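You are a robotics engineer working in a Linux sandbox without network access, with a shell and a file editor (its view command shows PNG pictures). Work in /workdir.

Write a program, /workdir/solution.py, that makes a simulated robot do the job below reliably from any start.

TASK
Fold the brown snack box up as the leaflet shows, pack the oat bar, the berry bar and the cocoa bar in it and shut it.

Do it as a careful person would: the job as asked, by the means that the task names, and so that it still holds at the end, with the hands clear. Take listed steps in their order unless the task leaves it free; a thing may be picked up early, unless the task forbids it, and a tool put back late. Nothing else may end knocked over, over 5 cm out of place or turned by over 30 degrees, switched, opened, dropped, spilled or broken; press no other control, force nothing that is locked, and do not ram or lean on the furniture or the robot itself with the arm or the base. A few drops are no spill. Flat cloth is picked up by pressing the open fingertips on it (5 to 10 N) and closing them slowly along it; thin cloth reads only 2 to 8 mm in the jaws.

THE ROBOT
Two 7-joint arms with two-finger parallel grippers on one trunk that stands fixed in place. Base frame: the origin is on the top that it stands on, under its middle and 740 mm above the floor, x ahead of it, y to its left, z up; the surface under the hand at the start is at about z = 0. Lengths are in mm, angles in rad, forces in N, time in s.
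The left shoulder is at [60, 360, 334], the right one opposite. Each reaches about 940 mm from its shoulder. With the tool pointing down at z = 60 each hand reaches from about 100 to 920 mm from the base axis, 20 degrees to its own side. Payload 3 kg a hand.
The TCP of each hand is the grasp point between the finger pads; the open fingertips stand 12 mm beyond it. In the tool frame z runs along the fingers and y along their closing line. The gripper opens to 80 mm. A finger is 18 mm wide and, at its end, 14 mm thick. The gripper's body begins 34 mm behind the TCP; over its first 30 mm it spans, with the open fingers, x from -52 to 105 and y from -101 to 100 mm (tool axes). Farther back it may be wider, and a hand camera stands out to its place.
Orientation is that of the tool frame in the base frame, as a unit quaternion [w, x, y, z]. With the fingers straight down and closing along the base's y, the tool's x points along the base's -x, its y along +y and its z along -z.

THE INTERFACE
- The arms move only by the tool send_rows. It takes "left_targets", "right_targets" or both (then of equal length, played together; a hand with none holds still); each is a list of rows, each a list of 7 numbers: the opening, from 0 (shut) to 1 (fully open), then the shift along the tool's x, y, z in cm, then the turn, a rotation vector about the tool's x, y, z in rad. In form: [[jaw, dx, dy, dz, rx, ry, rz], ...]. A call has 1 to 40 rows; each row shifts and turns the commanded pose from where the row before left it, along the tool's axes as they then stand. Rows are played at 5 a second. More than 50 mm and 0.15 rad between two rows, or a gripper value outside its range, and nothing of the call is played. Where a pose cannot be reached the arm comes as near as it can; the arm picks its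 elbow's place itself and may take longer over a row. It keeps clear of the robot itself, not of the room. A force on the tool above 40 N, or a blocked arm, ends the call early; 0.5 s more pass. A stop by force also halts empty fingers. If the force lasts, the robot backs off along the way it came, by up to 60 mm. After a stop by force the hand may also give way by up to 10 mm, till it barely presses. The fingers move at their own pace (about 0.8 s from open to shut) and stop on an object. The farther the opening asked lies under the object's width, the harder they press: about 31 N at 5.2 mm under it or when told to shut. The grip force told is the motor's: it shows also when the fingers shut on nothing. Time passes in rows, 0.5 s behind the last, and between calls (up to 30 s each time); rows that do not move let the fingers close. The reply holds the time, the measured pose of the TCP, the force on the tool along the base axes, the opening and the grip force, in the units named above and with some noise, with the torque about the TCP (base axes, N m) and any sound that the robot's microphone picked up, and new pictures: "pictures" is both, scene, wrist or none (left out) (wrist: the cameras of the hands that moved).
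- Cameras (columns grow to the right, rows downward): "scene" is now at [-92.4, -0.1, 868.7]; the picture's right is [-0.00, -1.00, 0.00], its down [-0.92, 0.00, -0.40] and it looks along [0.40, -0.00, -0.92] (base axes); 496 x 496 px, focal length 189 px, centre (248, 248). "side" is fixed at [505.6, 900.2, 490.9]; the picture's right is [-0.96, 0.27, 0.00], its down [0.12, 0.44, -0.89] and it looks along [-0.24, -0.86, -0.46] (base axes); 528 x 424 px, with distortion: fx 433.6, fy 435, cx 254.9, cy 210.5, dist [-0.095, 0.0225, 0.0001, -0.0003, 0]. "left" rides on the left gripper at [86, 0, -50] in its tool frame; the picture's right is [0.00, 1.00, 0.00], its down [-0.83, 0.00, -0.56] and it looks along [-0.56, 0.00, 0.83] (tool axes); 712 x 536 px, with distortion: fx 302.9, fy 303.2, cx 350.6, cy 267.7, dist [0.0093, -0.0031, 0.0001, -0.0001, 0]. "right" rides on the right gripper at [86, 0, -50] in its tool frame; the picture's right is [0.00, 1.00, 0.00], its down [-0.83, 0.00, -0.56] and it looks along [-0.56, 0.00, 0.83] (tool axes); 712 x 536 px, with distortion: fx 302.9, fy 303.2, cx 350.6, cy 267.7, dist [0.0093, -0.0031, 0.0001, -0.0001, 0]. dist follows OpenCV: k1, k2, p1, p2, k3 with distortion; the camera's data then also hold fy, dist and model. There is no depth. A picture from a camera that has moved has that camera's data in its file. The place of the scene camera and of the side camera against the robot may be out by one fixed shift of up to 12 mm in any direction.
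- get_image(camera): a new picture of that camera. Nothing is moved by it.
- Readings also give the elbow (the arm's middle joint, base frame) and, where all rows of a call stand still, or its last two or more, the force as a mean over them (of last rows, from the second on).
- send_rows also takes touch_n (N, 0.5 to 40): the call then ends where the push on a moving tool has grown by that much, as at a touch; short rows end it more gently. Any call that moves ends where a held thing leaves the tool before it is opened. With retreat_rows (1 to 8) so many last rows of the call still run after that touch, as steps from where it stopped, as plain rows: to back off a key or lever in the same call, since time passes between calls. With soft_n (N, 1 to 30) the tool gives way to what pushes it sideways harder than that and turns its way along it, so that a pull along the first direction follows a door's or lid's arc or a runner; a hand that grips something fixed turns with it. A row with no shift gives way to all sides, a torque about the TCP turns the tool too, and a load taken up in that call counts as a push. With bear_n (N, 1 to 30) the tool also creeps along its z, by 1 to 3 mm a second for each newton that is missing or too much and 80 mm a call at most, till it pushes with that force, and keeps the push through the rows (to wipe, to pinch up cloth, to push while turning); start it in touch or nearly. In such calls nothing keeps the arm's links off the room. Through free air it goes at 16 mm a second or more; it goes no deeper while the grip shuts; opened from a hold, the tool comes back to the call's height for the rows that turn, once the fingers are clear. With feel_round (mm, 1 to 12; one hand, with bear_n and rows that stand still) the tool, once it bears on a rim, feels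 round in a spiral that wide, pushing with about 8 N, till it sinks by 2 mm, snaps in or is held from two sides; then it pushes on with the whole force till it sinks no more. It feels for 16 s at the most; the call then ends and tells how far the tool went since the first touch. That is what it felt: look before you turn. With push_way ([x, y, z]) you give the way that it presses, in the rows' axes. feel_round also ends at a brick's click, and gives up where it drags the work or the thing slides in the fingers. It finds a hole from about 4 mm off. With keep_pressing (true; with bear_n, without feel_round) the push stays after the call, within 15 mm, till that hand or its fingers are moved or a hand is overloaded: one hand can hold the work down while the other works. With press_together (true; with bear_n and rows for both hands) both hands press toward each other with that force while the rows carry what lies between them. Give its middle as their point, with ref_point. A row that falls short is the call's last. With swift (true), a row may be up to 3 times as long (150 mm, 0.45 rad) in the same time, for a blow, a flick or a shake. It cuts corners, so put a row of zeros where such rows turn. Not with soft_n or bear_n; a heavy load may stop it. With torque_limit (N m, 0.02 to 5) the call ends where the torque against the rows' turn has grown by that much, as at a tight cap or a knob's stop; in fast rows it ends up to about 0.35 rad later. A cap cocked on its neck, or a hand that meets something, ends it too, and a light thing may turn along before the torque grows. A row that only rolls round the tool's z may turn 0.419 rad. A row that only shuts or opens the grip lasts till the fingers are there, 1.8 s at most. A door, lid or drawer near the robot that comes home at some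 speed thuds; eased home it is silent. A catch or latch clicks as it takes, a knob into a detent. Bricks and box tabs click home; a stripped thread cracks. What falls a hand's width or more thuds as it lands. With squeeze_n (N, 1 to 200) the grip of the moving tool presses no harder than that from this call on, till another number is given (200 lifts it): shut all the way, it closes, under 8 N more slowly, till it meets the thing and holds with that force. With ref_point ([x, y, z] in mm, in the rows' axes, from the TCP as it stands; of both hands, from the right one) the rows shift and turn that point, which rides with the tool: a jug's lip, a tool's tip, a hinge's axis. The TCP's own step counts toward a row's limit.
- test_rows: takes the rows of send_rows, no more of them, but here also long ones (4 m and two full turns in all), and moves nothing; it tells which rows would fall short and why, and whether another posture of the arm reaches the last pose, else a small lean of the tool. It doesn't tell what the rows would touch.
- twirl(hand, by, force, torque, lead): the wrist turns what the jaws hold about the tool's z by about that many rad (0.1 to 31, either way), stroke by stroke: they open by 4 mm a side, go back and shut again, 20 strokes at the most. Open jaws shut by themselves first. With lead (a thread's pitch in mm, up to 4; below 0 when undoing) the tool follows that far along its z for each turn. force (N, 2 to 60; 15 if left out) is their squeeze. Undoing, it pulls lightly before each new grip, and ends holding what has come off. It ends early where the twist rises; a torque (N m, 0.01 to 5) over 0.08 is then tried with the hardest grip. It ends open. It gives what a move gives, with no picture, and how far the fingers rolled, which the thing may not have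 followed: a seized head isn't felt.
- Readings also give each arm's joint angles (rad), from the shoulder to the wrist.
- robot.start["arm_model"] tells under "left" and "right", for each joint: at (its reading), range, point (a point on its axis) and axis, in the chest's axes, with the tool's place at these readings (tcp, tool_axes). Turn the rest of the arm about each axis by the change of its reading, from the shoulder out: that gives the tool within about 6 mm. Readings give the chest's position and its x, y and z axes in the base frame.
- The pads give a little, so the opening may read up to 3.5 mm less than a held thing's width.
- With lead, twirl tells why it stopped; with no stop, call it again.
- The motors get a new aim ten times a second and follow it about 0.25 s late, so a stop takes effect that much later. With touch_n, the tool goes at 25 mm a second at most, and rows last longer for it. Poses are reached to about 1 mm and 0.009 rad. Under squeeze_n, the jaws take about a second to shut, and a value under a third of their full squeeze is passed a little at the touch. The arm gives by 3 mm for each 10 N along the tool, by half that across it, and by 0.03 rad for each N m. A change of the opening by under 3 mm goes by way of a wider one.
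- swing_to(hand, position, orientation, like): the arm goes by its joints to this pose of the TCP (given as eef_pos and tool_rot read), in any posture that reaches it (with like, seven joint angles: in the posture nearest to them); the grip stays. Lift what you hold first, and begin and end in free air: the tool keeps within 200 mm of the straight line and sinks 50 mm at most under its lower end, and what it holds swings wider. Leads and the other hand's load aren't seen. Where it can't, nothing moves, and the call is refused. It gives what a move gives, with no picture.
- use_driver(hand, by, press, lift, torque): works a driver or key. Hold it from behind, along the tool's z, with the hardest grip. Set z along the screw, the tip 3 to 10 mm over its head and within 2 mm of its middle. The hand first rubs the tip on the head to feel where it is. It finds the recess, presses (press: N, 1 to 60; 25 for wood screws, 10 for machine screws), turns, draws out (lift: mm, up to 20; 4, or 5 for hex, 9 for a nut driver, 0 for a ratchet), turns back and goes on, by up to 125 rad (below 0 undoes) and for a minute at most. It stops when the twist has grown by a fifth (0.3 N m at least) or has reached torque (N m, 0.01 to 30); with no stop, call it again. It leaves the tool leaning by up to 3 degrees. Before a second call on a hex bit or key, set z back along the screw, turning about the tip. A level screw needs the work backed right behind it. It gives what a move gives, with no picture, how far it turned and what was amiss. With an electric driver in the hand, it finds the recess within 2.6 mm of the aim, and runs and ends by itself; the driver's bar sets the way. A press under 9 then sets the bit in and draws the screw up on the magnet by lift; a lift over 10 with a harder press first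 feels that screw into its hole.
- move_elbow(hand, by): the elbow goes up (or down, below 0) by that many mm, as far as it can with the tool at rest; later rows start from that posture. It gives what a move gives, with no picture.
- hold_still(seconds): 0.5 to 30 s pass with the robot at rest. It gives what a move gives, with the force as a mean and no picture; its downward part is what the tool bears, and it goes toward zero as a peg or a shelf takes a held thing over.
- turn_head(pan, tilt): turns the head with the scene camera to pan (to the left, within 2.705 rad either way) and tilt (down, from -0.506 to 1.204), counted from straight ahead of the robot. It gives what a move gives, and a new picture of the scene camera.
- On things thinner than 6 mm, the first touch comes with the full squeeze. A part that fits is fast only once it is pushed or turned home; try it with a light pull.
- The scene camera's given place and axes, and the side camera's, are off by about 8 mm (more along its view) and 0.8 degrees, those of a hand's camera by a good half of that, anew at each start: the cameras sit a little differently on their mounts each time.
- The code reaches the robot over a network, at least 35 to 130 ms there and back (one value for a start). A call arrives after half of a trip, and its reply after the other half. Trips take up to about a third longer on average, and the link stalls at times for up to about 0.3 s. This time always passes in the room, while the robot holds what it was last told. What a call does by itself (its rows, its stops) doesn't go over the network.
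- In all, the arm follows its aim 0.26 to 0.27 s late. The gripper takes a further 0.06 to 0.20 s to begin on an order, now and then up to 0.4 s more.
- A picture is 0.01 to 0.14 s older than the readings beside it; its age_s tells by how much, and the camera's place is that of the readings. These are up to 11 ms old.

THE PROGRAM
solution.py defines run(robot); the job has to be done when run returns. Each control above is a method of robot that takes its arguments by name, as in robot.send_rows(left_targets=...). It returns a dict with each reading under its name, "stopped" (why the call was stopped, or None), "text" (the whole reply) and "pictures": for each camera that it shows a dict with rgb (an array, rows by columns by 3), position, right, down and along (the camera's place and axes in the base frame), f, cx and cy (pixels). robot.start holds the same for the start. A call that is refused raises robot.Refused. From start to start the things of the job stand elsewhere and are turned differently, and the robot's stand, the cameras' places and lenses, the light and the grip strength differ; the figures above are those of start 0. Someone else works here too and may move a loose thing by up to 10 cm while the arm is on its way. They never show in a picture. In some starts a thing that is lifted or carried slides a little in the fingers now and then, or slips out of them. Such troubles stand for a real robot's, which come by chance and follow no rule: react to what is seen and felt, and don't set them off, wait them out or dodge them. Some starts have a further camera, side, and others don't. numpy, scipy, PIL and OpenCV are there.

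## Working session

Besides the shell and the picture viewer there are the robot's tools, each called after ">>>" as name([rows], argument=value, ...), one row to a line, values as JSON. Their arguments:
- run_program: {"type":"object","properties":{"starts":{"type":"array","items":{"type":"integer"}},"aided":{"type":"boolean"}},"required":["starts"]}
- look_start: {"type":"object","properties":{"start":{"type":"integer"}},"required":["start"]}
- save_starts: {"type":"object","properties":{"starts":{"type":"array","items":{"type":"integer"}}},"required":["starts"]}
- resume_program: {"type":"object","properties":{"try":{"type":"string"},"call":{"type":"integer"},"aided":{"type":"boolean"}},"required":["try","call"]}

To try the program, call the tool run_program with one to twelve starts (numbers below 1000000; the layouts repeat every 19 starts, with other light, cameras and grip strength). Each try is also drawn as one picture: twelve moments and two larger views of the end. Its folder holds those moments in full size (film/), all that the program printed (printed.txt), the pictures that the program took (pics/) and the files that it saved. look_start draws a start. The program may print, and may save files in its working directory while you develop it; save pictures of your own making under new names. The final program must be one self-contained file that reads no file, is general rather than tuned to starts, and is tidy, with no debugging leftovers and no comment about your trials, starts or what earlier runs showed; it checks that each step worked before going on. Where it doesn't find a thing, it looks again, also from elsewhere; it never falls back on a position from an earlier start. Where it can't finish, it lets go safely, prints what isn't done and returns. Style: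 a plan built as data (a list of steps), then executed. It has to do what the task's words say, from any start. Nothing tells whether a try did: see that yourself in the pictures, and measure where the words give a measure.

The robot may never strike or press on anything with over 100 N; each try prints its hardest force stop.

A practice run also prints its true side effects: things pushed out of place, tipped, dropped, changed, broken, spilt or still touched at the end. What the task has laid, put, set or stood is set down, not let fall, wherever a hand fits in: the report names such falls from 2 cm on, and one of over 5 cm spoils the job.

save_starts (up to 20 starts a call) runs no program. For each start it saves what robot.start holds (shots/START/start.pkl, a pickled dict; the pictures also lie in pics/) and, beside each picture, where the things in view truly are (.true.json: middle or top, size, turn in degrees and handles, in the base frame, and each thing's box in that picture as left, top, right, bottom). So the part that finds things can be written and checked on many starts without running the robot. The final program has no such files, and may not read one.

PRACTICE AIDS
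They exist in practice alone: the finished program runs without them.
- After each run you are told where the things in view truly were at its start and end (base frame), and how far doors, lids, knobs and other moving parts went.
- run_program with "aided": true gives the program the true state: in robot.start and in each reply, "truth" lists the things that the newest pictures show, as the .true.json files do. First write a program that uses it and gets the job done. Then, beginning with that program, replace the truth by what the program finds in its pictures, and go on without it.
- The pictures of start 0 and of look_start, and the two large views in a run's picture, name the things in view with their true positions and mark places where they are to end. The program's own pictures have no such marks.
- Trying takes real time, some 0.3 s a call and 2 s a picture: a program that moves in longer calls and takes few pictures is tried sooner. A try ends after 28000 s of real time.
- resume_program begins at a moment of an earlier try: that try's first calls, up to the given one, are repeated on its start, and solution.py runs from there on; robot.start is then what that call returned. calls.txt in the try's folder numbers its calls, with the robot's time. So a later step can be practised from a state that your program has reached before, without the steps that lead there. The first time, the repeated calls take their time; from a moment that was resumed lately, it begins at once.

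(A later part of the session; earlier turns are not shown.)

>>> run_program(starts=[70,71,21,57,28,29,30,31,32,33,34,37], aided=true)

```text
start 70: the program ran to its end; ended at 1265 s after 819 calls; force stops 3, the hardest at 54 N; side effects: none; picture: runs/109_start70/film.png
truly, at the start (base frame, mm): brown snack box middle [48.0, -175.0, 2.0], turned 160.0 degrees; oat bar middle [361.0, 394.0, 10.0], turned 178.0 degrees; brown snack box inside top [47.0, -176.0, 3.0], turned 160.0 degrees; berry bar middle [344.0, 257.0, 10.0], turned 106.0 degrees; cocoa bar middle [467.0, -472.0, 10.0], turned -109.0 degrees; charging chart middle [711.0, -100.0, 133.0], turned 90.0 degrees; leaflet middle [383.0, -141.0, 133.0], turned -97.0 degrees; battery pack middle [450.0, 220.0, 13.0], turned -168.0 degrees; battery pack middle [910.0, 100.0, 28.0], turned 90.0 degrees; battery pack middle [910.0, -410.0, 28.0], turned 90.0 degrees
truly, at the end (base frame, mm): brown snack box middle [158.0, 44.0, 2.0], turned -180.0 degrees; oat bar middle [156.0, -21.0, 13.0], turned -180.0 degrees; brown snack box inside top [158.0, 42.0, 3.0], turned -180.0 degrees; berry bar middle [156.0, 15.0, 13.0], turned 0.0 degrees; cocoa bar middle [153.0, 80.0, 13.0], turned 0.0 degrees; leaflet middle [384.0, -144.0, 133.0], turned -96.0 degrees
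truly, parts that move: brown snack box left back ear turns from 90 (shut) to 0 (open) degrees: 0 at the start, -9.2 to 155.5 on the way, 89.4 at the end; brown snack box left side turns from 90 (shut) to 0 (open) degrees: 0 at the start, 0 to 138.9 on the way, 89.3 at the end; brown snack box left front ear turns from 90 (shut) to 0 (open) degrees: -0 at the start, -9.2 to 158.5 on the way, 89.6 at the end; brown snack box wall top turns from 90 (shut) to 0 (open) degrees: -0 at the start, -0.3 to 98 on the way, 88 at the end; brown snack box inner wall turns from 90 (shut) to 0 (open) degrees: 0 at the start, -0.1 to 107.3 on the way, 91.1 at the end; brown snack box front wall turns from 90 (shut) to 0 (open) degrees: -0 at the start, -0 to 90.7 on the way, 89.4 at the end; brown snack box back wall turns from 90 (shut) to 0 (open) degrees: -0 at the start, -0.5 to 90.5 on the way, 87.3 at the end; brown snack box right side turns from 90 (shut) to 0 (open) degrees: 0 at the start, 0 to 139.8 on the way, 89.2 at the end
   ! 329 13 roll_over: the left hand was stopped: stopped in row 3 (left hand): the force on the tool passed its limit at 46 N (the r
   ! 365 13 roll_over: the left hand was stopped: stopped in row 3 (left hand): the force on the tool passed its limit at 54 N (the r
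   ! 402 13 roll_over: the left hand was stopped: stopped in row 3 (left hand): the force on the tool passed its limit at 44 N (the r
   ! 442 13 roll_over: forced abort at w=36
   ! 672 18 pack oat: no free way for the right arm
end 817 1264 s; real 1895 cpu 105 (157.0,42.2,0.2) side+=87 side-=88 fe+=82 fe-=81 be+=84 be-=84 front=86 top=74 inner=82 back=87 lid=86 flap=66 wing+=91 wing-=91

start 71: the program ran to its end; ended at 864 s after 549 calls; force stops 8, the hardest at 56 N; side effects: none; picture: runs/109_start71/film.png
truly, at the start (base frame, mm): brown snack box middle [56.0, 173.0, 2.0], turned 179.0 degrees; oat bar middle [236.0, 418.0, 10.0], turned 35.0 degrees; brown snack box inside top [56.0, 171.0, 3.0], turned 179.0 degrees; berry bar middle [380.0, 563.0, 10.0], turned -178.0 degrees; cocoa bar middle [337.0, -258.0, 10.0], turned -166.0 degrees; charging chart middle [711.0, 100.0, 133.0], turned 90.0 degrees; battery pack middle [450.0, 420.0, 13.0], turned -168.0 degrees; leaflet middle [434.0, 100.0, 133.0], turned -92.0 degrees; brown snack box left front ear middle [169.0, 288.0, 2.0], turned to -0.0 degrees (shut 90.0, open 0.0); battery pack middle [910.0, 300.0, 28.0], turned 90.0 degrees
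truly, at the end (base frame, mm): brown snack box middle [283.0, -71.0, 2.0], turned 180.0 degrees; oat bar middle [550.0, 605.0, 10.0], turned 90.0 degrees; brown snack box inside top [283.0, -72.0, 3.0], turned 180.0 degrees; berry bar middle [380.0, 563.0, 10.0], turned -178.0 degrees; cocoa bar middle [459.0, -293.0, 10.0], turned -90.0 degrees; brown snack box inner wall middle [283.0, 43.0, 66.0], turned to 8.0 degrees (shut 90.0, open 0.0); brown snack box wall top middle [283.0, 51.0, 41.0], turned to 51.4 degrees (shut 90.0, open 0.0); brown snack box right front ear middle [223.0, 20.0, 28.0], turned to 86.8 degrees (shut 90.0, open 0.0); brown snack box front wall middle [283.0, 36.0, 20.0], turned to 49.6 degrees (shut 90.0, open 0.0); brown snack box right side middle [194.0, -70.0, 25.0], turned to 83.6 degrees (shut 90.0, open 0.0); brown snack box left front ear middle [343.0, 17.0, 28.0], turned to 90.2 degrees (shut 90.0, open 0.0); brown snack box right back ear middle [219.0, -162.0, 28.0], turned to 83.5 degrees (shut 90.0, open 0.0); brown snack box left side middle [372.0, -71.0, 25.0], turned to 83.5 degrees (shut 90.0, open 0.0); brown snack box left back ear middle [345.0, -161.0, 28.0], turned to 85.2 degrees (shut 90.0, open 0.0); brown snack box back wall middle [282.0, -186.0, 2.0], turned to -0.0 degrees (shut 90.0, open 0.0); leaflet middle [515.0, 101.0, 133.0], turned -89.0 degrees
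truly, parts that move: brown snack box left front ear turns from 90 (shut) to 0 (open) degrees: -0 at the start, -11.9 to 164.4 on the way, 90.2 at the end; brown snack box left side turns from 90 (shut) to 0 (open) degrees: 0 at the start, 0 to 140.2 on the way, 83.5 at the end; brown snack box left back ear turns from 90 (shut) to 0 (open) degrees: 0 at the start, -11.9 to 156.1 on the way, 85.2 at the end; brown snack box left lid wing turns from 90 (shut) to 0 (open) degrees: 0 at the start, -0.1 to 0.3 on the way, 0.1 at the end; brown snack box back wall turns from 90 (shut) to 0 (open) degrees: -0 at the start, -0.1 to 0.3 on the way, -0 at the end; brown snack box lid turns from 90 (shut) to 0 (open) degrees: 0 at the start, -0.3 to 0.3 on the way, 0 at the end; brown snack box lid flap turns from 90 (shut) to 0 (open) degrees: 0 at the start, 0 to 0.1 on the way, 0 at the end; brown snack box right back ear turns from 90 (shut) to 0 (open) degrees: 0 at the start, -40.7 to 153.4 on the way, 83.5 at the end
   ! 60 3 clear_bar oat: the left hand was stopped: stopped in row 3 (left hand): the held thing left the tool; the commanded pose is n
   ! 333 12 raise_front: the left hand was stopped: stopped in row 1 (right hand): the force on the tool passed its limit at 40 N (the 
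   ! 391 13 roll_over: the left hand was stopped: stopped in row 3 (left hand): the force on the tool passed its limit at 54 N (the r
   ! 425 13 roll_over: the left hand was stopped: stopped in row 3 (left hand): the force on the tool passed its limit at 56 N (the r
   ! 452 13 roll_over: the left hand was stopped: stopped in row 3 (left hand): the force on the tool passed its limit at 54 N (the r
   ! 479 13 roll_over: the left hand was stopped: stopped in row 3 (left hand): the force on the tool passed its limit at 50 N (the r
   ! 514 13 roll_over: the left hand was stopped: stopped in row 3 (left hand): the force on the tool passed its limit at 49 N (the r
   ! 540 13 roll_over: the left hand was stopped: stopped in row 3 (left hand): the force on the tool passed its limit at 54 N (the r
FAILED 13 roll the front wall over till its tabs click the left hand was stopped: stopped in row 3 (left hand): the force on the tool passed its limit at 54 N (the readings are from after the stop); the commanded pose is now the measured one
end 548 864 s; real 1317 cpu 83 (282.9,-67.9,-0.1) side+=83 side-=83 fe+=96 fe-=84 be+=87 be-=83 front=49 top=49 inner=12

start 21: the program ran to its end; ended at 1261 s after 793 calls; force stops 1, the hardest at 40 N; side effects: none; picture: runs/109_start21/film.png
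truly, at the start (base frame, mm): brown snack box middle [191.0, -168.0, 2.0], turned 161.0 degrees; oat bar middle [339.0, 349.0, 10.0], turned -95.0 degrees; brown snack box inside top [190.0, -169.0, 3.0], turned 161.0 degrees; berry bar middle [497.0, 340.0, 10.0], turned 172.0 degrees; cocoa bar middle [483.0, -441.0, 10.0], turned -13.0 degrees; leaflet middle [477.0, -139.0, 133.0], turned -93.0 degrees; battery pack middle [500.0, 170.0, 13.0], turned -168.0 degrees; brown snack box left side middle [295.0, -203.0, 2.0], turned to 0.0 degrees (shut 90.0, open 0.0); brown snack box left back ear middle [258.0, -312.0, 2.0], turned to 0.0 degrees (shut 90.0, open 0.0); brown snack box left front ear middle [333.0, -92.0, 2.0], turned to -0.0 degrees (shut 90.0, open 0.0); charging chart middle [761.0, -150.0, 133.0], turned 90.0 degrees; brown snack box left lid wing middle [212.0, -416.0, 2.0], turned to 0.0 degrees (shut 90.0, open 0.0); brown snack box inner wall middle [245.0, -8.0, 2.0], turned to 0.0 degrees (shut 90.0, open 0.0); brown snack box back wall middle [154.0, -277.0, 2.0], turned to -0.0 degrees (shut 90.0, open 0.0)
truly, at the end (base frame, mm): brown snack box middle [267.0, 39.0, 2.0], turned 180.0 degrees; oat bar middle [270.0, -26.0, 13.0], turned 180.0 degrees; brown snack box inside top [267.0, 38.0, 3.0], turned 180.0 degrees; berry bar middle [268.0, 14.0, 13.0], turned 180.0 degrees; cocoa bar middle [267.0, 74.0, 13.0], turned 0.0 degrees; leaflet middle [480.0, -139.0, 133.0], turned -93.0 degrees
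truly, parts that move: brown snack box left side turns from 90 (shut) to 0 (open) degrees: 0 at the start, 0 to 138.5 on the way, 89.6 at the end; brown snack box left back ear turns from 90 (shut) to 0 (open) degrees: 0 at the start, -8.3 to 156.6 on the way, 89.4 at the end; brown snack box left front ear turns from 90 (shut) to 0 (open) degrees: -0 at the start, -8.3 to 156.5 on the way, 89.6 at the end; brown snack box left lid wing turns from 90 (shut) to 0 (open) degrees: 0 at the start, 0 to 161.2 on the way, 95.3 at the end; brown snack box inner wall turns from 90 (shut) to 0 (open) degrees: 0 at the start, -0.7 to 110.3 on the way, 93.1 at the end; brown snack box back wall turns from 90 (shut) to 0 (open) degrees: -0 at the start, -0.5 to 90.5 on the way, 87.2 at the end; brown snack box lid turns from 90 (shut) to 0 (open) degrees: 0 at the start, -1.9 to 91.7 on the way, 91.7 at the end; brown snack box front wall turns from 90 (shut) to 0 (open) degrees: -0 at the start, -0.1 to 91.4 on the way, 89.4 at the end
   ! 89 5 clear_bar cocoa: the cocoa bar is still in the way
   ! 145 6 fold_side side+: the right hand was stopped: stopped in row 2 (left hand): the force on the tool passed its limit at 40 N (the 
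   ! 440 13 roll_over: forced abort at w=36
end 793 1260 s; real 1944 cpu 93 (265.6,38.2,-0.3) side+=88 side-=89 fe+=82 fe-=82 be+=84 be-=84 front=86 top=77 inner=87 back=87 lid=87 flap=65 wing+=95 wing-=90

start 57: the program ran to its end; ended at 617 s after 361 calls; force stops 1, the hardest at 55 N; side effects: none; picture: runs/109_start57/film.png
truly, at the start (base frame, mm): brown snack box middle [191.0, -192.0, 2.0], turned 169.0 degrees; oat bar middle [277.0, 389.0, 10.0], turned 148.0 degrees; brown snack box inside top [191.0, -194.0, 3.0], turned 169.0 degrees; berry bar middle [452.0, 433.0, 10.0], turned 47.0 degrees; cocoa bar middle [421.0, -520.0, 10.0], turned -11.0 degrees; battery pack middle [500.0, 270.0, 13.0], turned -168.0 degrees; leaflet middle [461.0, -100.0, 133.0], turned -82.0 degrees; charging chart middle [761.0, -50.0, 133.0], turned 90.0 degrees; brown snack box left back ear middle [277.0, -326.0, 2.0], turned to 0.0 degrees (shut 90.0, open 0.0); brown snack box left side middle [299.0, -214.0, 2.0], turned to 0.0 degrees (shut 90.0, open 0.0); battery pack middle [960.0, -360.0, 28.0], turned 90.0 degrees
truly, at the end (base frame, mm): brown snack box middle [280.0, -92.0, 2.0], turned 179.0 degrees; oat bar middle [489.0, -411.0, 10.0], turned 90.0 degrees; brown snack box inside top [280.0, -94.0, 3.0], turned 179.0 degrees; berry bar middle [452.0, 433.0, 10.0], turned 47.0 degrees; cocoa bar middle [421.0, -520.0, 10.0], turned -11.0 degrees; brown snack box inner wall middle [283.0, 26.0, 66.0], turned to 1.2 degrees (shut 90.0, open 0.0); brown snack box wall top middle [283.0, 30.0, 40.0], turned to 49.5 degrees (shut 90.0, open 0.0); brown snack box left front ear middle [343.0, -3.0, 29.0], turned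 to 85.2 degrees (shut 90.0, open 0.0); brown snack box front wall middle [283.0, 15.0, 19.0], turned to 48.0 degrees (shut 90.0, open 0.0); brown snack box right front ear middle [222.0, -3.0, 28.0], turned to 91.8 degrees (shut 90.0, open 0.0); brown snack box left side middle [370.0, -95.0, 25.0], turned to 82.2 degrees (shut 90.0, open 0.0); brown snack box right side middle [191.0, -90.0, 25.0], turned to 83.1 degrees (shut 90.0, open 0.0); leaflet middle [518.0, -98.0, 133.0], turned -91.0 degrees; brown snack box left back ear middle [341.0, -184.0, 28.0], turned to 85.6 degrees (shut 90.0, open 0.0); brown snack box right back ear middle [214.0, -182.0, 28.0], turned to 84.1 degrees (shut 90.0, open 0.0); brown snack box back wall middle [277.0, -207.0, 2.0], turned to -0.0 degrees (shut 90.0, open 0.0)
truly, parts that move: brown snack box left back ear turns from 90 (shut) to 0 (open) degrees: 0 at the start, -7.3 to 156.8 on the way, 85.6 at the end; brown snack box left side turns from 90 (shut) to 0 (open) degrees: 0 at the start, 0 to 138 on the way, 82.2 at the end; brown snack box left lid wing turns from 90 (shut) to 0 (open) degrees: 0 at the start, 0 to 0.2 on the way, 0.1 at the end; brown snack box back wall turns from 90 (shut) to 0 (open) degrees: -0 at the start, -0.3 to 0.5 on the way, -0 at the end; brown snack box lid turns from 90 (shut) to 0 (open) degrees: 0 at the start, -0.3 to 0.2 on the way, -0 at the end; brown snack box lid flap turns from 90 (shut) to 0 (open) degrees: 0 at the start, 0 to 0.1 on the way, 0.1 at the end; brown snack box left front ear turns from 90 (shut) to 0 (open) degrees: -0 at the start, -7.3 to 155.1 on the way, 85.2 at the end; brown snack box inner wall turns from 90 (shut) to 0 (open) degrees: 0 at the start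, 0 to 13.3 on the way, 1.2 at the end
   ! 331 13 roll_over: the left hand was stopped: stopped in row 3 (left hand): the force on the tool passed its limit at 55 N (the r
   ! 339 13 roll_over: there is no room for both hands
   ! 342 13 roll_over: there is no room for both hands
   ! 345 13 roll_over: there is no room for both hands
   ! 348 13 roll_over: there is no room for both hands
   ! 355 13 roll_over: the box is not where it was
FAILED 13 roll the front wall over till its tabs click the box is not where it was
end 359 616 s; real 906 cpu 66 (280.7,-87.4,-1.4) side+=82 side-=83 fe+=105 fe-=89 be+=78 be-=23 front=47 top=58 back=2 wing+=31 wing-=53

start 28: the program ran to its end; ended at 1244 s after 801 calls; force stops 3, the hardest at 58 N; side effects: none; picture: runs/109_start28/film.png
truly, at the start (base frame, mm): brown snack box middle [210.0, -82.0, 2.0], turned -180.0 degrees; oat bar middle [459.0, 350.0, 10.0], turned -89.0 degrees; brown snack box inside top [210.0, -84.0, 3.0], turned -180.0 degrees; berry bar middle [221.0, 282.0, 10.0], turned 43.0 degrees; cocoa bar middle [351.0, -557.0, 10.0], turned -51.0 degrees; leaflet middle [450.0, -187.0, 133.0], turned -89.0 degrees; battery pack middle [500.0, 170.0, 13.0], turned -168.0 degrees; brown snack box left lid wing middle [311.0, -310.0, 2.0], turned to 0.0 degrees (shut 90.0, open 0.0); brown snack box left back ear middle [320.0, -196.0, 2.0], turned to 0.0 degrees (shut 90.0, open 0.0); brown snack box left front ear middle [319.0, 36.0, 2.0], turned to -0.0 degrees (shut 90.0, open 0.0); charging chart middle [761.0, -150.0, 133.0], turned 90.0 degrees; brown snack box lid middle [210.0, -307.0, 2.0], turned to 0.0 degrees (shut 90.0, open 0.0); brown snack box left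 side middle [320.0, -82.0, 2.0], turned to 0.0 degrees (shut 90.0, open 0.0)
truly, at the end (base frame, mm): brown snack box middle [246.0, 41.0, 2.0], turned -180.0 degrees; oat bar middle [248.0, -24.0, 13.0], turned -179.0 degrees; brown snack box inside top [246.0, 39.0, 3.0], turned -180.0 degrees; berry bar middle [251.0, 14.0, 13.0], turned 1.0 degrees; cocoa bar middle [247.0, 77.0, 13.0], turned 0.0 degrees; leaflet middle [452.0, -188.0, 133.0], turned -88.0 degrees
truly, parts that move: brown snack box left lid wing turns from 90 (shut) to 0 (open) degrees: 0 at the start, 0 to 159.8 on the way, 94.3 at the end; brown snack box left back ear turns from 90 (shut) to 0 (open) degrees: 0 at the start, -9.9 to 157.7 on the way, 89.4 at the end; brown snack box left front ear turns from 90 (shut) to 0 (open) degrees: -0 at the start, -9.9 to 154.5 on the way, 89.6 at the end; brown snack box lid turns from 90 (shut) to 0 (open) degrees: 0 at the start, -1.8 to 93.3 on the way, 93.3 at the end; brown snack box left side turns from 90 (shut) to 0 (open) degrees: 0 at the start, 0 to 139.2 on the way, 89.6 at the end; brown snack box lid flap turns from 90 (shut) to 0 (open) degrees: 0 at the start, 0 to 108.1 on the way, 86.3 at the end; brown snack box back wall turns from 90 (shut) to 0 (open) degrees: -0 at the start, -0.4 to 90.5 on the way, 87.4 at the end; brown snack box right lid wing turns from 90 (shut) to 0 (open) degrees: 0 at the start, 0 to 153.7 on the way, 90.8 at the end
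   ! 65 4 clear_bar berry: the berry bar is still in the way
   ! 357 13 roll_over: the left hand was stopped: stopped in row 3 (left hand): the force on the tool passed its limit at 42 N (the r
   ! 389 13 roll_over: forced abort at w=36
   ! 411 13 roll_over: the left hand was stopped: stopped in row 5 (left hand): the force on the tool passed its limit at 42 N (the r
   ! 444 13 roll_over: the left hand was stopped: stopped in row 2 (left hand): the force on the tool passed its limit at 58 N (the r
end 800 1244 s; real 1850 cpu 93 (246.5,40.1,0.4) side+=89 side-=89 fe+=82 fe-=82 be+=85 be-=84 front=87 top=73 inner=88 back=87 lid=87 flap=64 wing+=93 wing-=90

start 29: the program ran to its end; ended at 876 s after 547 calls; force stops 6, the hardest at 55 N; side effects: none; picture: runs/109_start29/film.png
truly, at the start (base frame, mm): brown snack box middle [217.0, 30.0, 2.0], turned -166.0 degrees; oat bar middle [255.0, 363.0, 10.0], turned 72.0 degrees; brown snack box inside top [218.0, 28.0, 3.0], turned -166.0 degrees; berry bar middle [217.0, 560.0, 10.0], turned 34.0 degrees; cocoa bar middle [477.0, -320.0, 10.0], turned -60.0 degrees; charging chart middle [761.0, 50.0, 133.0], turned 90.0 degrees; battery pack middle [500.0, 370.0, 13.0], turned -168.0 degrees; leaflet middle [462.0, 45.0, 133.0], turned -83.0 degrees; brown snack box left back ear middle [351.0, -55.0, 2.0], turned to 0.0 degrees (shut 90.0, open 0.0); brown snack box left lid wing middle [369.0, -168.0, 2.0], turned to 0.0 degrees (shut 90.0, open 0.0); battery pack middle [960.0, -260.0, 28.0], turned 90.0 degrees; brown snack box left front ear middle [296.0, 170.0, 2.0], turned to -0.0 degrees (shut 90.0, open 0.0)
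truly, at the end (base frame, mm): brown snack box middle [283.0, -77.0, 2.0], turned 179.0 degrees; oat bar middle [370.0, 522.0, 10.0], turned 90.0 degrees; brown snack box inside top [283.0, -78.0, 3.0], turned 179.0 degrees; berry bar middle [217.0, 560.0, 10.0], turned 34.0 degrees; cocoa bar middle [550.0, -437.0, 10.0], turned -90.0 degrees; brown snack box inner wall middle [284.0, 38.0, 66.0], turned to 1.1 degrees (shut 90.0, open 0.0); brown snack box wall top middle [284.0, 45.0, 40.0], turned to 55.7 degrees (shut 90.0, open 0.0); brown snack box right front ear middle [223.0, 14.0, 28.0], turned to 86.8 degrees (shut 90.0, open 0.0); brown snack box front wall middle [284.0, 30.0, 19.0], turned to 48.9 degrees (shut 90.0, open 0.0); brown snack box right side middle [194.0, -76.0, 25.0], turned to 83.2 degrees (shut 90.0, open 0.0); brown snack box left front ear middle [344.0, 10.0, 28.0], turned to 91.1 degrees (shut 90.0, open 0.0); brown snack box left side middle [372.0, -78.0, 25.0], turned to 83.6 degrees (shut 90.0, open 0.0); brown snack box right back ear middle [219.0, -167.0, 28.0], turned to 84.7 degrees (shut 90.0, open 0.0); brown snack box left back ear middle [345.0, -168.0, 28.0], turned to 84.5 degrees (shut 90.0, open 0.0); brown snack box back wall middle [282.0, -192.0, 2.0], turned to -0.0 degrees (shut 90.0, open 0.0); leaflet middle [517.0, 45.0, 133.0], turned -90.0 degrees
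truly, parts that move: brown snack box left back ear turns from 90 (shut) to 0 (open) degrees: 0 at the start, -11.9 to 155.2 on the way, 84.5 at the end; brown snack box left lid wing turns from 90 (shut) to 0 (open) degrees: 0 at the start, 0 to 0.2 on the way, 0.2 at the end; brown snack box left front ear turns from 90 (shut) to 0 (open) degrees: -0 at the start, -11.9 to 165.7 on the way, 91.1 at the end; brown snack box lid flap turns from 90 (shut) to 0 (open) degrees: 0 at the start, 0 to 0.1 on the way, 0 at the end; brown snack box lid turns from 90 (shut) to 0 (open) degrees: 0 at the start, -0.3 to 0.2 on the way, 0 at the end; brown snack box right lid wing turns from 90 (shut) to 0 (open) degrees: 0 at the start, 0 to 0.1 on the way, 0.1 at the end; brown snack box left side turns from 90 (shut) to 0 (open) degrees: 0 at the start, 0 to 140.2 on the way, 83.6 at the end; brown snack box back wall turns from 90 (shut) to 0 (open) degrees: -0 at the start, -0.7 to 0.5 on the way, -0 at the end
   ! 64 3 clear_bar oat: the oat bar is still in the way
   ! 378 13 roll_over: the left hand was stopped: stopped in row 3 (left hand): the force on the tool passed its limit at 54 N (the r
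   ! 414 13 roll_over: the left hand was stopped: stopped in row 3 (left hand): the force on the tool passed its limit at 49 N (the r
   ! 441 13 roll_over: the left hand was stopped: stopped in row 3 (left hand): the force on the tool passed its limit at 51 N (the r
   ! 478 13 roll_over: the left hand was stopped: stopped in row 3 (left hand): the force on the tool passed its limit at 53 N (the r
   ! 513 13 roll_over: the left hand was stopped: stopped in row 2 (left hand): the force on the tool passed its limit at 55 N (the r
   ! 539 13 roll_over: the left hand was stopped: stopped in row 3 (left hand): the force on the tool passed its limit at 52 N (the r
FAILED 13 roll the front wall over till its tabs click the left hand was stopped: stopped in row 3 (left hand): the force on the tool passed its limit at 52 N (the readings are from after the stop); the commanded pose is now the measured one
end 547 875 s; real 1359 cpu 75 (282.6,-79.0,-0.5) side+=83 side-=83 fe+=91 fe-=87 be+=88 be-=85 front=47 top=52 inner=8

start 30: the program ran to its end; ended at 1312 s after 827 calls; force stops 0; side effects: none; picture: runs/109_start30/film.png
truly, at the start (base frame, mm): brown snack box middle [141.0, 140.0, 2.0], turned 174.0 degrees; oat bar middle [505.0, 546.0, 10.0], turned 57.0 degrees; brown snack box inside top [141.0, 139.0, 3.0], turned 174.0 degrees; berry bar middle [324.0, 508.0, 10.0], turned -12.0 degrees; cocoa bar middle [488.0, -316.0, 10.0], turned -10.0 degrees; leaflet middle [478.0, 29.0, 133.0], turned -81.0 degrees; battery pack middle [500.0, 370.0, 13.0], turned -168.0 degrees; charging chart middle [761.0, 50.0, 133.0], turned 90.0 degrees; brown snack box inner wall middle [159.0, 308.0, 2.0], turned to 0.0 degrees (shut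 90.0, open 0.0); brown snack box left front ear middle [263.0, 245.0, 2.0], turned to -0.0 degrees (shut 90.0, open 0.0); brown snack box wall top middle [157.0, 282.0, 2.0], turned to -0.0 degrees (shut 90.0, open 0.0); brown snack box front wall middle [154.0, 255.0, 2.0], turned to -0.0 degrees (shut 90.0, open 0.0); brown snack box left side middle [251.0, 128.0, 2.0], turned to 0.0 degrees (shut 90.0, open 0.0); brown snack box left back ear middle [238.0, 14.0, 2.0], turned to 0.0 degrees (shut 90.0, open 0.0)
truly, at the end (base frame, mm): brown snack box middle [245.0, 38.0, 2.0], turned 179.0 degrees; oat bar middle [247.0, -24.0, 13.0], turned 0.0 degrees; brown snack box inside top [245.0, 37.0, 3.0], turned 179.0 degrees; berry bar middle [241.0, 13.0, 13.0], turned 179.0 degrees; cocoa bar middle [247.0, 73.0, 13.0], turned -1.0 degrees
truly, parts that move: brown snack box inner wall turns from 90 (shut) to 0 (open) degrees: 0 at the start, -1.1 to 108 on the way, 92.9 at the end; brown snack box left front ear turns from 90 (shut) to 0 (open) degrees: -0 at the start, -12.8 to 158.9 on the way, 89.6 at the end; brown snack box wall top turns from 90 (shut) to 0 (open) degrees: -0 at the start, -0.4 to 97.6 on the way, 86.2 at the end; brown snack box front wall turns from 90 (shut) to 0 (open) degrees: -0 at the start, -0.1 to 91.2 on the way, 89.4 at the end; brown snack box left side turns from 90 (shut) to 0 (open) degrees: 0 at the start, 0 to 140.6 on the way, 89.2 at the end; brown snack box left back ear turns from 90 (shut) to 0 (open) degrees: 0 at the start, -12.8 to 155.5 on the way, 89.4 at the end; brown snack box left lid wing turns from 90 (shut) to 0 (open) degrees: 0 at the start, 0 to 159 on the way, 93.9 at the end; brown snack box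 lid turns from 90 (shut) to 0 (open) degrees: 0 at the start, -1.9 to 92.8 on the way, 92.8 at the end
   ! 60 5 clear_bar cocoa: the cocoa bar is not in the fingers
   ! 350 12 raise_front: the edge slips off the finger
   ! 418 13 roll_over: forced abort at w=36
   ! 476 14 raise_back: the box is not where it was
   ! 688 19 pack berry: the berry bar is hard to reach
   ! 734 20 pack cocoa: the cocoa bar is hard to reach
end 827 1312 s; real 1916 cpu 97 (244.0,37.9,-0.7) side+=87 side-=88 fe+=83 fe-=83 be+=87 be-=85 front=87 top=66 inner=91 back=86 lid=87 flap=67 wing+=91 wing-=91

start 31: the program ran to its end; ended at 1173 s after 706 calls; force stops 0; side effects: none; picture: runs/109_start31/film.png
truly, at the start (base frame, mm): brown snack box middle [181.0, -109.0, 2.0], turned 155.0 degrees; oat bar middle [337.0, 218.0, 10.0], turned -174.0 degrees; brown snack box inside top [181.0, -110.0, 3.0], turned 155.0 degrees; berry bar middle [489.0, 379.0, 10.0], turned 145.0 degrees; cocoa bar middle [534.0, -484.0, 10.0], turned 95.0 degrees; leaflet middle [493.0, -141.0, 133.0], turned -95.0 degrees; battery pack middle [500.0, 220.0, 13.0], turned -168.0 degrees; charging chart middle [761.0, -100.0, 133.0], turned 90.0 degrees; brown snack box left side middle [282.0, -155.0, 2.0], turned to 0.0 degrees (shut 90.0, open 0.0); brown snack box left front ear middle [330.0, -48.0, 2.0], turned to -0.0 degrees (shut 90.0, open 0.0); brown snack box inner wall middle [251.0, 45.0, 2.0], turned to 0.0 degrees (shut 90.0, open 0.0); brown snack box left back ear middle [234.0, -259.0, 2.0], turned to 0.0 degrees (shut 90.0, open 0.0); brown snack box wall top middle [240.0, 21.0, 2.0], turned to -0.0 degrees (shut 90.0, open 0.0)
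truly, at the end (base frame, mm): brown snack box middle [278.0, 40.0, 2.0], turned -179.0 degrees; oat bar middle [280.0, -24.0, 13.0], turned -179.0 degrees; brown snack box inside top [278.0, 38.0, 3.0], turned -179.0 degrees; berry bar middle [278.0, 14.0, 13.0], turned -180.0 degrees; cocoa bar middle [277.0, 75.0, 13.0], turned -179.0 degrees; leaflet middle [494.0, -141.0, 133.0], turned -94.0 degrees
truly, parts that move: brown snack box left side turns from 90 (shut) to 0 (open) degrees: 0 at the start, 0 to 139.2 on the way, 89.5 at the end; brown snack box left front ear turns from 90 (shut) to 0 (open) degrees: -0 at the start, -9.9 to 155.9 on the way, 89.6 at the end; brown snack box inner wall turns from 90 (shut) to 0 (open) degrees: 0 at the start, -1.1 to 107.6 on the way, 92.7 at the end; brown snack box left back ear turns from 90 (shut) to 0 (open) degrees: 0 at the start, -9.8 to 156.8 on the way, 89.4 at the end; brown snack box wall top turns from 90 (shut) to 0 (open) degrees: -0 at the start, -0.3 to 97.5 on the way, 86.4 at the end; brown snack box left lid wing turns from 90 (shut) to 0 (open) degrees: 0 at the start, 0 to 157.6 on the way, 93.3 at the end; brown snack box lid turns from 90 (shut) to 0 (open) degrees: 0 at the start, -1.9 to 93.1 on the way, 93.1 at the end; brown snack box back wall turns from 90 (shut) to 0 (open) degrees: -0 at the start, -0.4 to 90.5 on the way, 87.3 at the end
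   ! 346 13 roll_over: forced abort at w=36
end 706 1172 s; real 1704 cpu 80 (277.1,39.4,0.8) side+=88 side-=89 fe+=82 fe-=82 be+=87 be-=84 front=87 top=74 inner=88 back=87 lid=87 flap=66 wing+=90 wing-=91

start 32: the program ran to its end; ended at 825 s after 510 calls; force stops 6, the hardest at 52 N; side effects: none; picture: runs/109_start32/film.png
truly, at the start (base frame, mm): brown snack box middle [48.0, -175.0, 2.0], turned 160.0 degrees; oat bar middle [361.0, 394.0, 10.0], turned 178.0 degrees; brown snack box inside top [47.0, -176.0, 3.0], turned 160.0 degrees; berry bar middle [344.0, 257.0, 10.0], turned 106.0 degrees; cocoa bar middle [467.0, -472.0, 10.0], turned -109.0 degrees; charging chart middle [711.0, -100.0, 133.0], turned 90.0 degrees; leaflet middle [383.0, -141.0, 133.0], turned -97.0 degrees; battery pack middle [450.0, 220.0, 13.0], turned -168.0 degrees; battery pack middle [910.0, 100.0, 28.0], turned 90.0 degrees; battery pack middle [910.0, 210.0, 28.0], turned 90.0 degrees; battery pack middle [910.0, -410.0, 28.0], turned 90.0 degrees
truly, at the end (base frame, mm): brown snack box middle [284.0, -71.0, 2.0], turned 180.0 degrees; oat bar middle [361.0, 394.0, 10.0], turned 178.0 degrees; brown snack box inside top [284.0, -73.0, 3.0], turned 180.0 degrees; berry bar middle [550.0, 319.0, 10.0], turned 91.0 degrees; cocoa bar middle [467.0, -472.0, 10.0], turned -109.0 degrees; brown snack box inner wall middle [284.0, 34.0, 61.0], turned to 26.5 degrees (shut 90.0, open 0.0); brown snack box wall top middle [284.0, 50.0, 40.0], turned to 55.5 degrees (shut 90.0, open 0.0); brown snack box left front ear middle [345.0, 19.0, 28.0], turned to 86.0 degrees (shut 90.0, open 0.0); brown snack box front wall middle [284.0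, 36.0, 19.0], turned to 48.9 degrees (shut 90.0, open 0.0); brown snack box left side middle [373.0, -72.0, 25.0], turned to 83.1 degrees (shut 90.0, open 0.0); brown snack box right front ear middle [223.0, 22.0, 29.0], turned to 79.9 degrees (shut 90.0, open 0.0); brown snack box left back ear middle [347.0, -162.0, 28.0], turned to 84.3 degrees (shut 90.0, open 0.0); brown snack box right side middle [194.0, -71.0, 25.0], turned to 81.5 degrees (shut 90.0, open 0.0); leaflet middle [519.0, -141.0, 133.0], turned -90.0 degrees; brown snack box right back ear middle [220.0, -157.0, 29.0], turned to 95.2 degrees (shut 90.0, open 0.0); brown snack box back wall middle [284.0, -187.0, 2.0], turned to -0.0 degrees (shut 90.0, open 0.0)
truly, parts that move: brown snack box left back ear turns from 90 (shut) to 0 (open) degrees: 0 at the start, -11.1 to 154.8 on the way, 84.3 at the end; brown snack box left side turns from 90 (shut) to 0 (open) degrees: 0 at the start, 0 to 139.8 on the way, 83.1 at the end; brown snack box left front ear turns from 90 (shut) to 0 (open) degrees: -0 at the start, -11.1 to 156.5 on the way, 86 at the end; brown snack box wall top turns from 90 (shut) to 0 (open) degrees: -0 at the start, -1.2 to 97 on the way, 55.5 at the end; brown snack box inner wall turns from 90 (shut) to 0 (open) degrees: 0 at the start, -0.9 to 58.4 on the way, 26.5 at the end; brown snack box front wall turns from 90 (shut) to 0 (open) degrees: -0 at the start, -0 to 90.5 on the way, 48.9 at the end; brown snack box back wall turns from 90 (shut) to 0 (open) degrees: -0 at the start, -0.4 to 0.3 on the way, -0 at the end; brown snack box right side turns from 90 (shut) to 0 (open) degrees: 0 at the start, 0 to 140.7 on the way, 81.5 at the end
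   ! 57 4 clear_bar berry: the berry bar is not in the fingers
   ! 190 8 fold_ear front ear-: the left hand was stopped: stopped in row 18 (right hand): the force on the tool passed its limit at 40 N (the
   ! 358 13 roll_over: the left hand was stopped: stopped in row 3 (left hand): the force on the tool passed its limit at 49 N (the r
   ! 394 13 roll_over: the left hand was stopped: stopped in row 3 (left hand): the force on the tool passed its limit at 52 N (the r
   ! 432 13 roll_over: forced abort at w=36
   ! 454 13 roll_over: the left hand was stopped: stopped in row 5 (left hand): the force on the tool passed its limit at 48 N (the r
   ! 477 13 roll_over: the left hand was stopped: stopped in row 5 (left hand): the force on the tool passed its limit at 41 N (the r
   ! 501 13 roll_over: the left hand was stopped: stopped in row 5 (left hand): the force on the tool passed its limit at 43 N (the r
FAILED 13 roll the front wall over till its tabs click the left hand was stopped: stopped in row 5 (left hand): the force on the tool passed its limit at 43 N (the readings are from after the stop); the commanded pose is now the measured one
end 510 824 s; real 1260 cpu 70 (282.1,-70.5,-0.1) side+=82 side-=81 fe+=93 fe-=84 be+=87 be-=95 front=52 top=22 inner=54

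start 33: the program ran to its end; ended at 1276 s after 812 calls; force stops 1, the hardest at 40 N; side effects: none; picture: runs/109_start33/film.png
truly, at the start (base frame, mm): brown snack box middle [56.0, 173.0, 2.0], turned 179.0 degrees; oat bar middle [236.0, 418.0, 10.0], turned 35.0 degrees; brown snack box inside top [56.0, 171.0, 3.0], turned 179.0 degrees; berry bar middle [380.0, 563.0, 10.0], turned -178.0 degrees; cocoa bar middle [337.0, -258.0, 10.0], turned -166.0 degrees; leaflet middle [434.0, 100.0, 133.0], turned -92.0 degrees; charging chart middle [711.0, 100.0, 133.0], turned 90.0 degrees; battery pack middle [450.0, 420.0, 13.0], turned -168.0 degrees; brown snack box left front ear middle [169.0, 288.0, 2.0], turned to -0.0 degrees (shut 90.0, open 0.0); brown snack box left side middle [167.0, 171.0, 2.0], turned to 0.0 degrees (shut 90.0, open 0.0); brown snack box inner wall middle [60.0, 342.0, 2.0], turned to 0.0 degrees (shut 90.0, open 0.0); brown snack box wall top middle [59.0, 315.0, 2.0], turned to -0.0 degrees (shut 90.0, open 0.0); brown snack box front wall middle [59.0, 288.0, 2.0], turned to -0.0 degrees (shut 90.0, open 0.0); brown snack box left back ear middle [164.0, 56.0, 2.0], turned to 0.0 degrees (shut 90.0, open 0.0)
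truly, at the end (base frame, mm): brown snack box middle [224.0, 40.0, 2.0], turned -180.0 degrees; oat bar middle [226.0, -24.0, 13.0], turned 0.0 degrees; brown snack box inside top [224.0, 39.0, 3.0], turned -180.0 degrees; berry bar middle [225.0, 15.0, 13.0], turned -179.0 degrees; battery pack middle [450.0, 420.0, 13.0], turned -168.0 degrees
truly, parts that move: brown snack box left front ear turns from 90 (shut) to 0 (open) degrees: -0 at the start, -11.1 to 153.8 on the way, 89.6 at the end; brown snack box left side turns from 90 (shut) to 0 (open) degrees: 0 at the start, 0 to 139.8 on the way, 89.3 at the end; brown snack box inner wall turns from 90 (shut) to 0 (open) degrees: 0 at the start, -1.1 to 109.4 on the way, 93.2 at the end; brown snack box wall top turns from 90 (shut) to 0 (open) degrees: -0 at the start, -0.4 to 97.9 on the way, 85.9 at the end; brown snack box front wall turns from 90 (shut) to 0 (open) degrees: -0 at the start, -0 to 91.4 on the way, 89.4 at the end; brown snack box left back ear turns from 90 (shut) to 0 (open) degrees: 0 at the start, -11 to 154.7 on the way, 89.4 at the end; brown snack box left lid wing turns from 90 (shut) to 0 (open) degrees: 0 at the start, -0.1 to 157.7 on the way, 93 at the end; brown snack box back wall turns from 90 (shut) to 0 (open) degrees: -0 at the start, -0.6 to 90.5 on the way, 87.3 at the end
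   ! 379 12 raise_front: the edge slips off the finger
   ! 443 13 roll_over: forced abort at w=36
end 811 1276 s; real 1924 cpu 95 (223.1,41.3,0.1) side+=87 side-=89 fe+=83 fe-=82 be+=85 be-=84 front=88 top=77 inner=83 back=86 lid=88 flap=65 wing+=92 wing-=90

start 34: the program ran to its end; ended at 701 s after 420 calls; force stops 2, the hardest at 49 N; side effects: none; picture: runs/109_start34/film.png
truly, at the start (base frame, mm): brown snack box middle [100.0, 163.0, 2.0], turned -172.0 degrees; oat bar middle [273.0, 382.0, 10.0], turned 169.0 degrees; brown snack box inside top [100.0, 161.0, 3.0], turned -172.0 degrees; berry bar middle [458.0, 561.0, 10.0], turned 162.0 degrees; cocoa bar middle [313.0, -249.0, 10.0], turned 32.0 degrees; leaflet middle [430.0, 77.0, 133.0], turned -93.0 degrees; charging chart middle [711.0, 100.0, 133.0], turned 90.0 degrees; battery pack middle [450.0, 420.0, 13.0], turned -168.0 degrees; brown snack box left front ear middle [192.0, 294.0, 2.0], turned to -0.0 degrees (shut 90.0, open 0.0); brown snack box left back ear middle [225.0, 65.0, 2.0], turned to 0.0 degrees (shut 90.0, open 0.0); brown snack box left lid wing middle [231.0, -49.0, 2.0], turned to 0.0 degrees (shut 90.0, open 0.0); brown snack box inner wall middle [76.0, 330.0, 2.0], turned to 0.0 degrees (shut 90.0, open 0.0); brown snack box left side middle [209.0, 178.0, 2.0], turned to 0.0 degrees (shut 90.0, open 0.0); brown snack box wall top middle [80.0, 304.0, 2.0], turned to -0.0 degrees (shut 90.0, open 0.0)
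truly, at the end (base frame, mm): brown snack box middle [280.0, -90.0, 2.0], turned 178.0 degrees; oat bar middle [281.0, 604.0, 10.0], turned -90.0 degrees; brown snack box inside top [280.0, -92.0, 3.0], turned 178.0 degrees; berry bar middle [458.0, 561.0, 10.0], turned 162.0 degrees; cocoa bar middle [461.0, -297.0, 10.0], turned 90.0 degrees; brown snack box inner wall middle [284.0, 27.0, 66.0], turned to 1.3 degrees (shut 90.0, open 0.0); brown snack box wall top middle [284.0, 32.0, 40.0], turned to 51.3 degrees (shut 90.0, open 0.0); brown snack box right front ear middle [223.0, 2.0, 28.0], turned to 85.4 degrees (shut 90.0, open 0.0); brown snack box front wall middle [284.0, 17.0, 19.0], turned to 48.4 degrees (shut 90.0, open 0.0); brown snack box right side middle [191.0, -87.0, 25.0], turned to 83.6 degrees (shut 90.0, open 0.0); brown snack box left front ear middle [344.0, -5.0, 29.0], turned to 91.5 degrees (shut 90.0, open 0.0); brown snack box right back ear middle [215.0, -179.0, 28.0], turned to 84.6 degrees (shut 90.0, open 0.0); brown snack box left side middle [370.0, -93.0, 25.0], turned to 82.2 degrees (shut 90.0, open 0.0); brown snack box left back ear middle [341.0, -182.0, 28.0], turned to 86.2 degrees (shut 90.0, open 0.0); brown snack box back wall middle [277.0, -205.0, 2.0], turned to -0.0 degrees (shut 90.0, open 0.0); leaflet middle [513.0, 77.0, 133.0], turned -90.0 degrees
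truly, parts that move: brown snack box left front ear turns from 90 (shut) to 0 (open) degrees: -0 at the start, -7.4 to 166.6 on the way, 91.5 at the end; brown snack box left back ear turns from 90 (shut) to 0 (open) degrees: 0 at the start, -7.4 to 157.5 on the way, 86.2 at the end; brown snack box left lid wing turns from 90 (shut) to 0 (open) degrees: 0 at the start, 0 to 0.2 on the way, 0.2 at the end; brown snack box inner wall turns from 90 (shut) to 0 (open) degrees: 0 at the start, 0 to 14.4 on the way, 1.3 at the end; brown snack box left side turns from 90 (shut) to 0 (open) degrees: 0 at the start, 0 to 138.1 on the way, 82.2 at the end; brown snack box wall top turns from 90 (shut) to 0 (open) degrees: -0 at the start, -0.3 to 91.9 on the way, 51.3 at the end; brown snack box back wall turns from 90 (shut) to 0 (open) degrees: -0 at the start, -0.6 to 0.3 on the way, -0 at the end; brown snack box lid turns from 90 (shut) to 0 (open) degrees: 0 at the start, -0.3 to 0.2 on the way, -0 at the end
   ! 362 13 roll_over: the left hand was stopped: stopped in row 3 (left hand): the force on the tool passed its limit at 49 N (the r
   ! 400 13 roll_over: the left hand was stopped: stopped in row 3 (left hand): the force on the tool passed its limit at 47 N (the r
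   ! 408 13 roll_over: there is no room for both hands
   ! 411 13 roll_over: there is no room for both hands
   ! 414 13 roll_over: there is no room for both hands
   ! 417 13 roll_over: there is no room for both hands
FAILED 13 roll the front wall over till its tabs click there is no room for both hands
end 420 701 s; real 1009 cpu 75 (283.0,-69.1,-2.1) side+=84 side-=80 fe+=91 fe-=78 be+=35 be-=29 front=78 top=22 inner=35 back=5 wing+=58 wing-=53

start 37: the program ran to its end; ended at 1150 s after 738 calls; force stops 1, the hardest at 40 N; side effects: cocoa bar was let fall 3 cm into its place; picture: runs/109_start37/film.png
truly, at the start (base frame, mm): brown snack box middle [229.0, -226.0, 2.0], turned -170.0 degrees; oat bar middle [322.0, 287.0, 10.0], turned -15.0 degrees; brown snack box inside top [230.0, -227.0, 3.0], turned -170.0 degrees; berry bar middle [162.0, 143.0, 10.0], turned -146.0 degrees; cocoa bar middle [504.0, -467.0, 10.0], turned -179.0 degrees; brown snack box left back ear middle [358.0, -320.0, 2.0], turned to 0.0 degrees (shut 90.0, open 0.0); leaflet middle [514.0, -160.0, 133.0], turned -90.0 degrees; brown snack box left lid wing middle [368.0, -433.0, 2.0], turned to 0.0 degrees (shut 90.0, open 0.0); brown snack box left side middle [338.0, -207.0, 2.0], turned to 0.0 degrees (shut 90.0, open 0.0); brown snack box back wall middle [249.0, -339.0, 2.0], turned to -0.0 degrees (shut 90.0, open 0.0); charging chart middle [761.0, -150.0, 133.0], turned 90.0 degrees; brown snack box lid middle [268.0, -448.0, 2.0], turned to 0.0 degrees (shut 90.0, open 0.0); battery pack middle [500.0, 170.0, 13.0], turned -168.0 degrees; brown snack box lid flap middle [287.0, -551.0, 2.0], turned to 0.0 degrees (shut 90.0,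 open 0.0); brown snack box right back ear middle [141.0, -358.0, 2.0], turned to 0.0 degrees (shut 90.0, open 0.0); brown snack box left front ear middle [317.0, -91.0, 2.0], turned to -0.0 degrees (shut 90.0, open 0.0)
truly, at the end (base frame, mm): brown snack box middle [314.0, 32.0, 2.0], turned -180.0 degrees; oat bar middle [314.0, -31.0, 13.0], turned 1.0 degrees; brown snack box inside top [314.0, 30.0, 3.0], turned -180.0 degrees; berry bar middle [313.0, 7.0, 13.0], turned -180.0 degrees; cocoa bar middle [506.0, -490.0, 18.0], turned -179.0 degrees; brown snack box left side middle [401.0, 33.0, 25.0], turned to 89.5 degrees (shut 90.0, open 0.0); brown snack box wall top middle [314.0, 121.0, 49.0], turned to 86.0 degrees (shut 90.0, open 0.0); brown snack box left back ear middle [375.0, -58.0, 25.0], turned to 84.9 degrees (shut 90.0, open 0.0); brown snack box left front ear middle [371.0, 121.0, 25.0], turned to 89.6 degrees (shut 90.0, open 0.0); brown snack box inner wall middle [314.0, 117.0, 26.0], turned to 93.1 degrees (shut 90.0, open 0.0); brown snack box front wall middle [313.0, 124.0, 25.0], turned to 89.4 degrees (shut 90.0, open 0.0); brown snack box left lid wing middle [396.0, -169.0, 85.0], turned to 94.7 degrees (shut 90.0, open 0.0); brown snack box back wall middle [315.0, -80.0, 14.0], turned to 30.5 degrees (shut 90.0, open 0.0); brown snack box right side middle [227.0, 31.0, 25.0], turned to 89.2 degrees (shut 90.0, open 0.0); brown snack box right front ear middle [256.0, 120.0, 25.0], turned to 89.6 degrees (shut 90.0, open 0.0); brown snack box right back ear middle [255.0, -59.0, 25.0], turned to 84.5 degrees (shut 90.0, open 0.0)
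truly, parts that move: brown snack box left back ear turns from 90 (shut) to 0 (open) degrees: 0 at the start, -10.3 to 157.3 on the way, 84.9 at the end; brown snack box left lid wing turns from 90 (shut) to 0 (open) degrees: 0 at the start, 0 to 158.8 on the way, 94.7 at the end; brown snack box left side turns from 90 (shut) to 0 (open) degrees: 0 at the start, 0 to 139.4 on the way, 89.5 at the end; brown snack box back wall turns from 90 (shut) to 0 (open) degrees: -0 at the start, -0.1 to 88.3 on the way, 30.5 at the end; brown snack box lid turns from 90 (shut) to 0 (open) degrees: 0 at the start, -1.8 to 0.3 on the way, -1.8 at the end; brown snack box lid flap turns from 90 (shut) to 0 (open) degrees: 0 at the start, 0 to 107.2 on the way, 58.7 at the end; brown snack box right back ear turns from 90 (shut) to 0 (open) degrees: 0 at the start, -40.1 to 156.1 on the way, 84.5 at the end; brown snack box left front ear turns from 90 (shut) to 0 (open) degrees: -0 at the start, -10.3 to 155.8 on the way, 89.6 at the end
   ! 58 4 clear_bar berry: the berry bar is not where it was
   ! 188 8 fold_ear front ear-: the left hand was stopped: stopped in row 18 (right hand): the force on the tool passed its limit at 40 N (the
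   ! 334 12 raise_front: the box is not where it was
   ! 395 13 roll_over: forced abort at w=36
   ! 676 20 pack cocoa: the cocoa bar is hard to reach
   ! 691 20 pack cocoa: the right hand was stopped: stopped in row 9 (right hand): the held thing left the tool; the commanded pose is
   ! 703 20 pack cocoa: the cocoa bar does not lie in its place in the box
   ! 713 20 pack cocoa: the cocoa bar is not where it was
   ! 724 20 pack cocoa: the cocoa bar is not where it was
   ! 734 20 pack cocoa: the cocoa bar does not lie in its place in the box
FAILED 20 pack the cocoa bar the cocoa bar does not lie in its place in the box
end 737 1150 s; real 1728 cpu 93 (314.1,29.7,0.7) side+=87 side-=88 fe+=82 fe-=81 be+=91 be-=87 front=86 top=77 inner=82 back=30 flap=58 wing+=93 wing-=90
```

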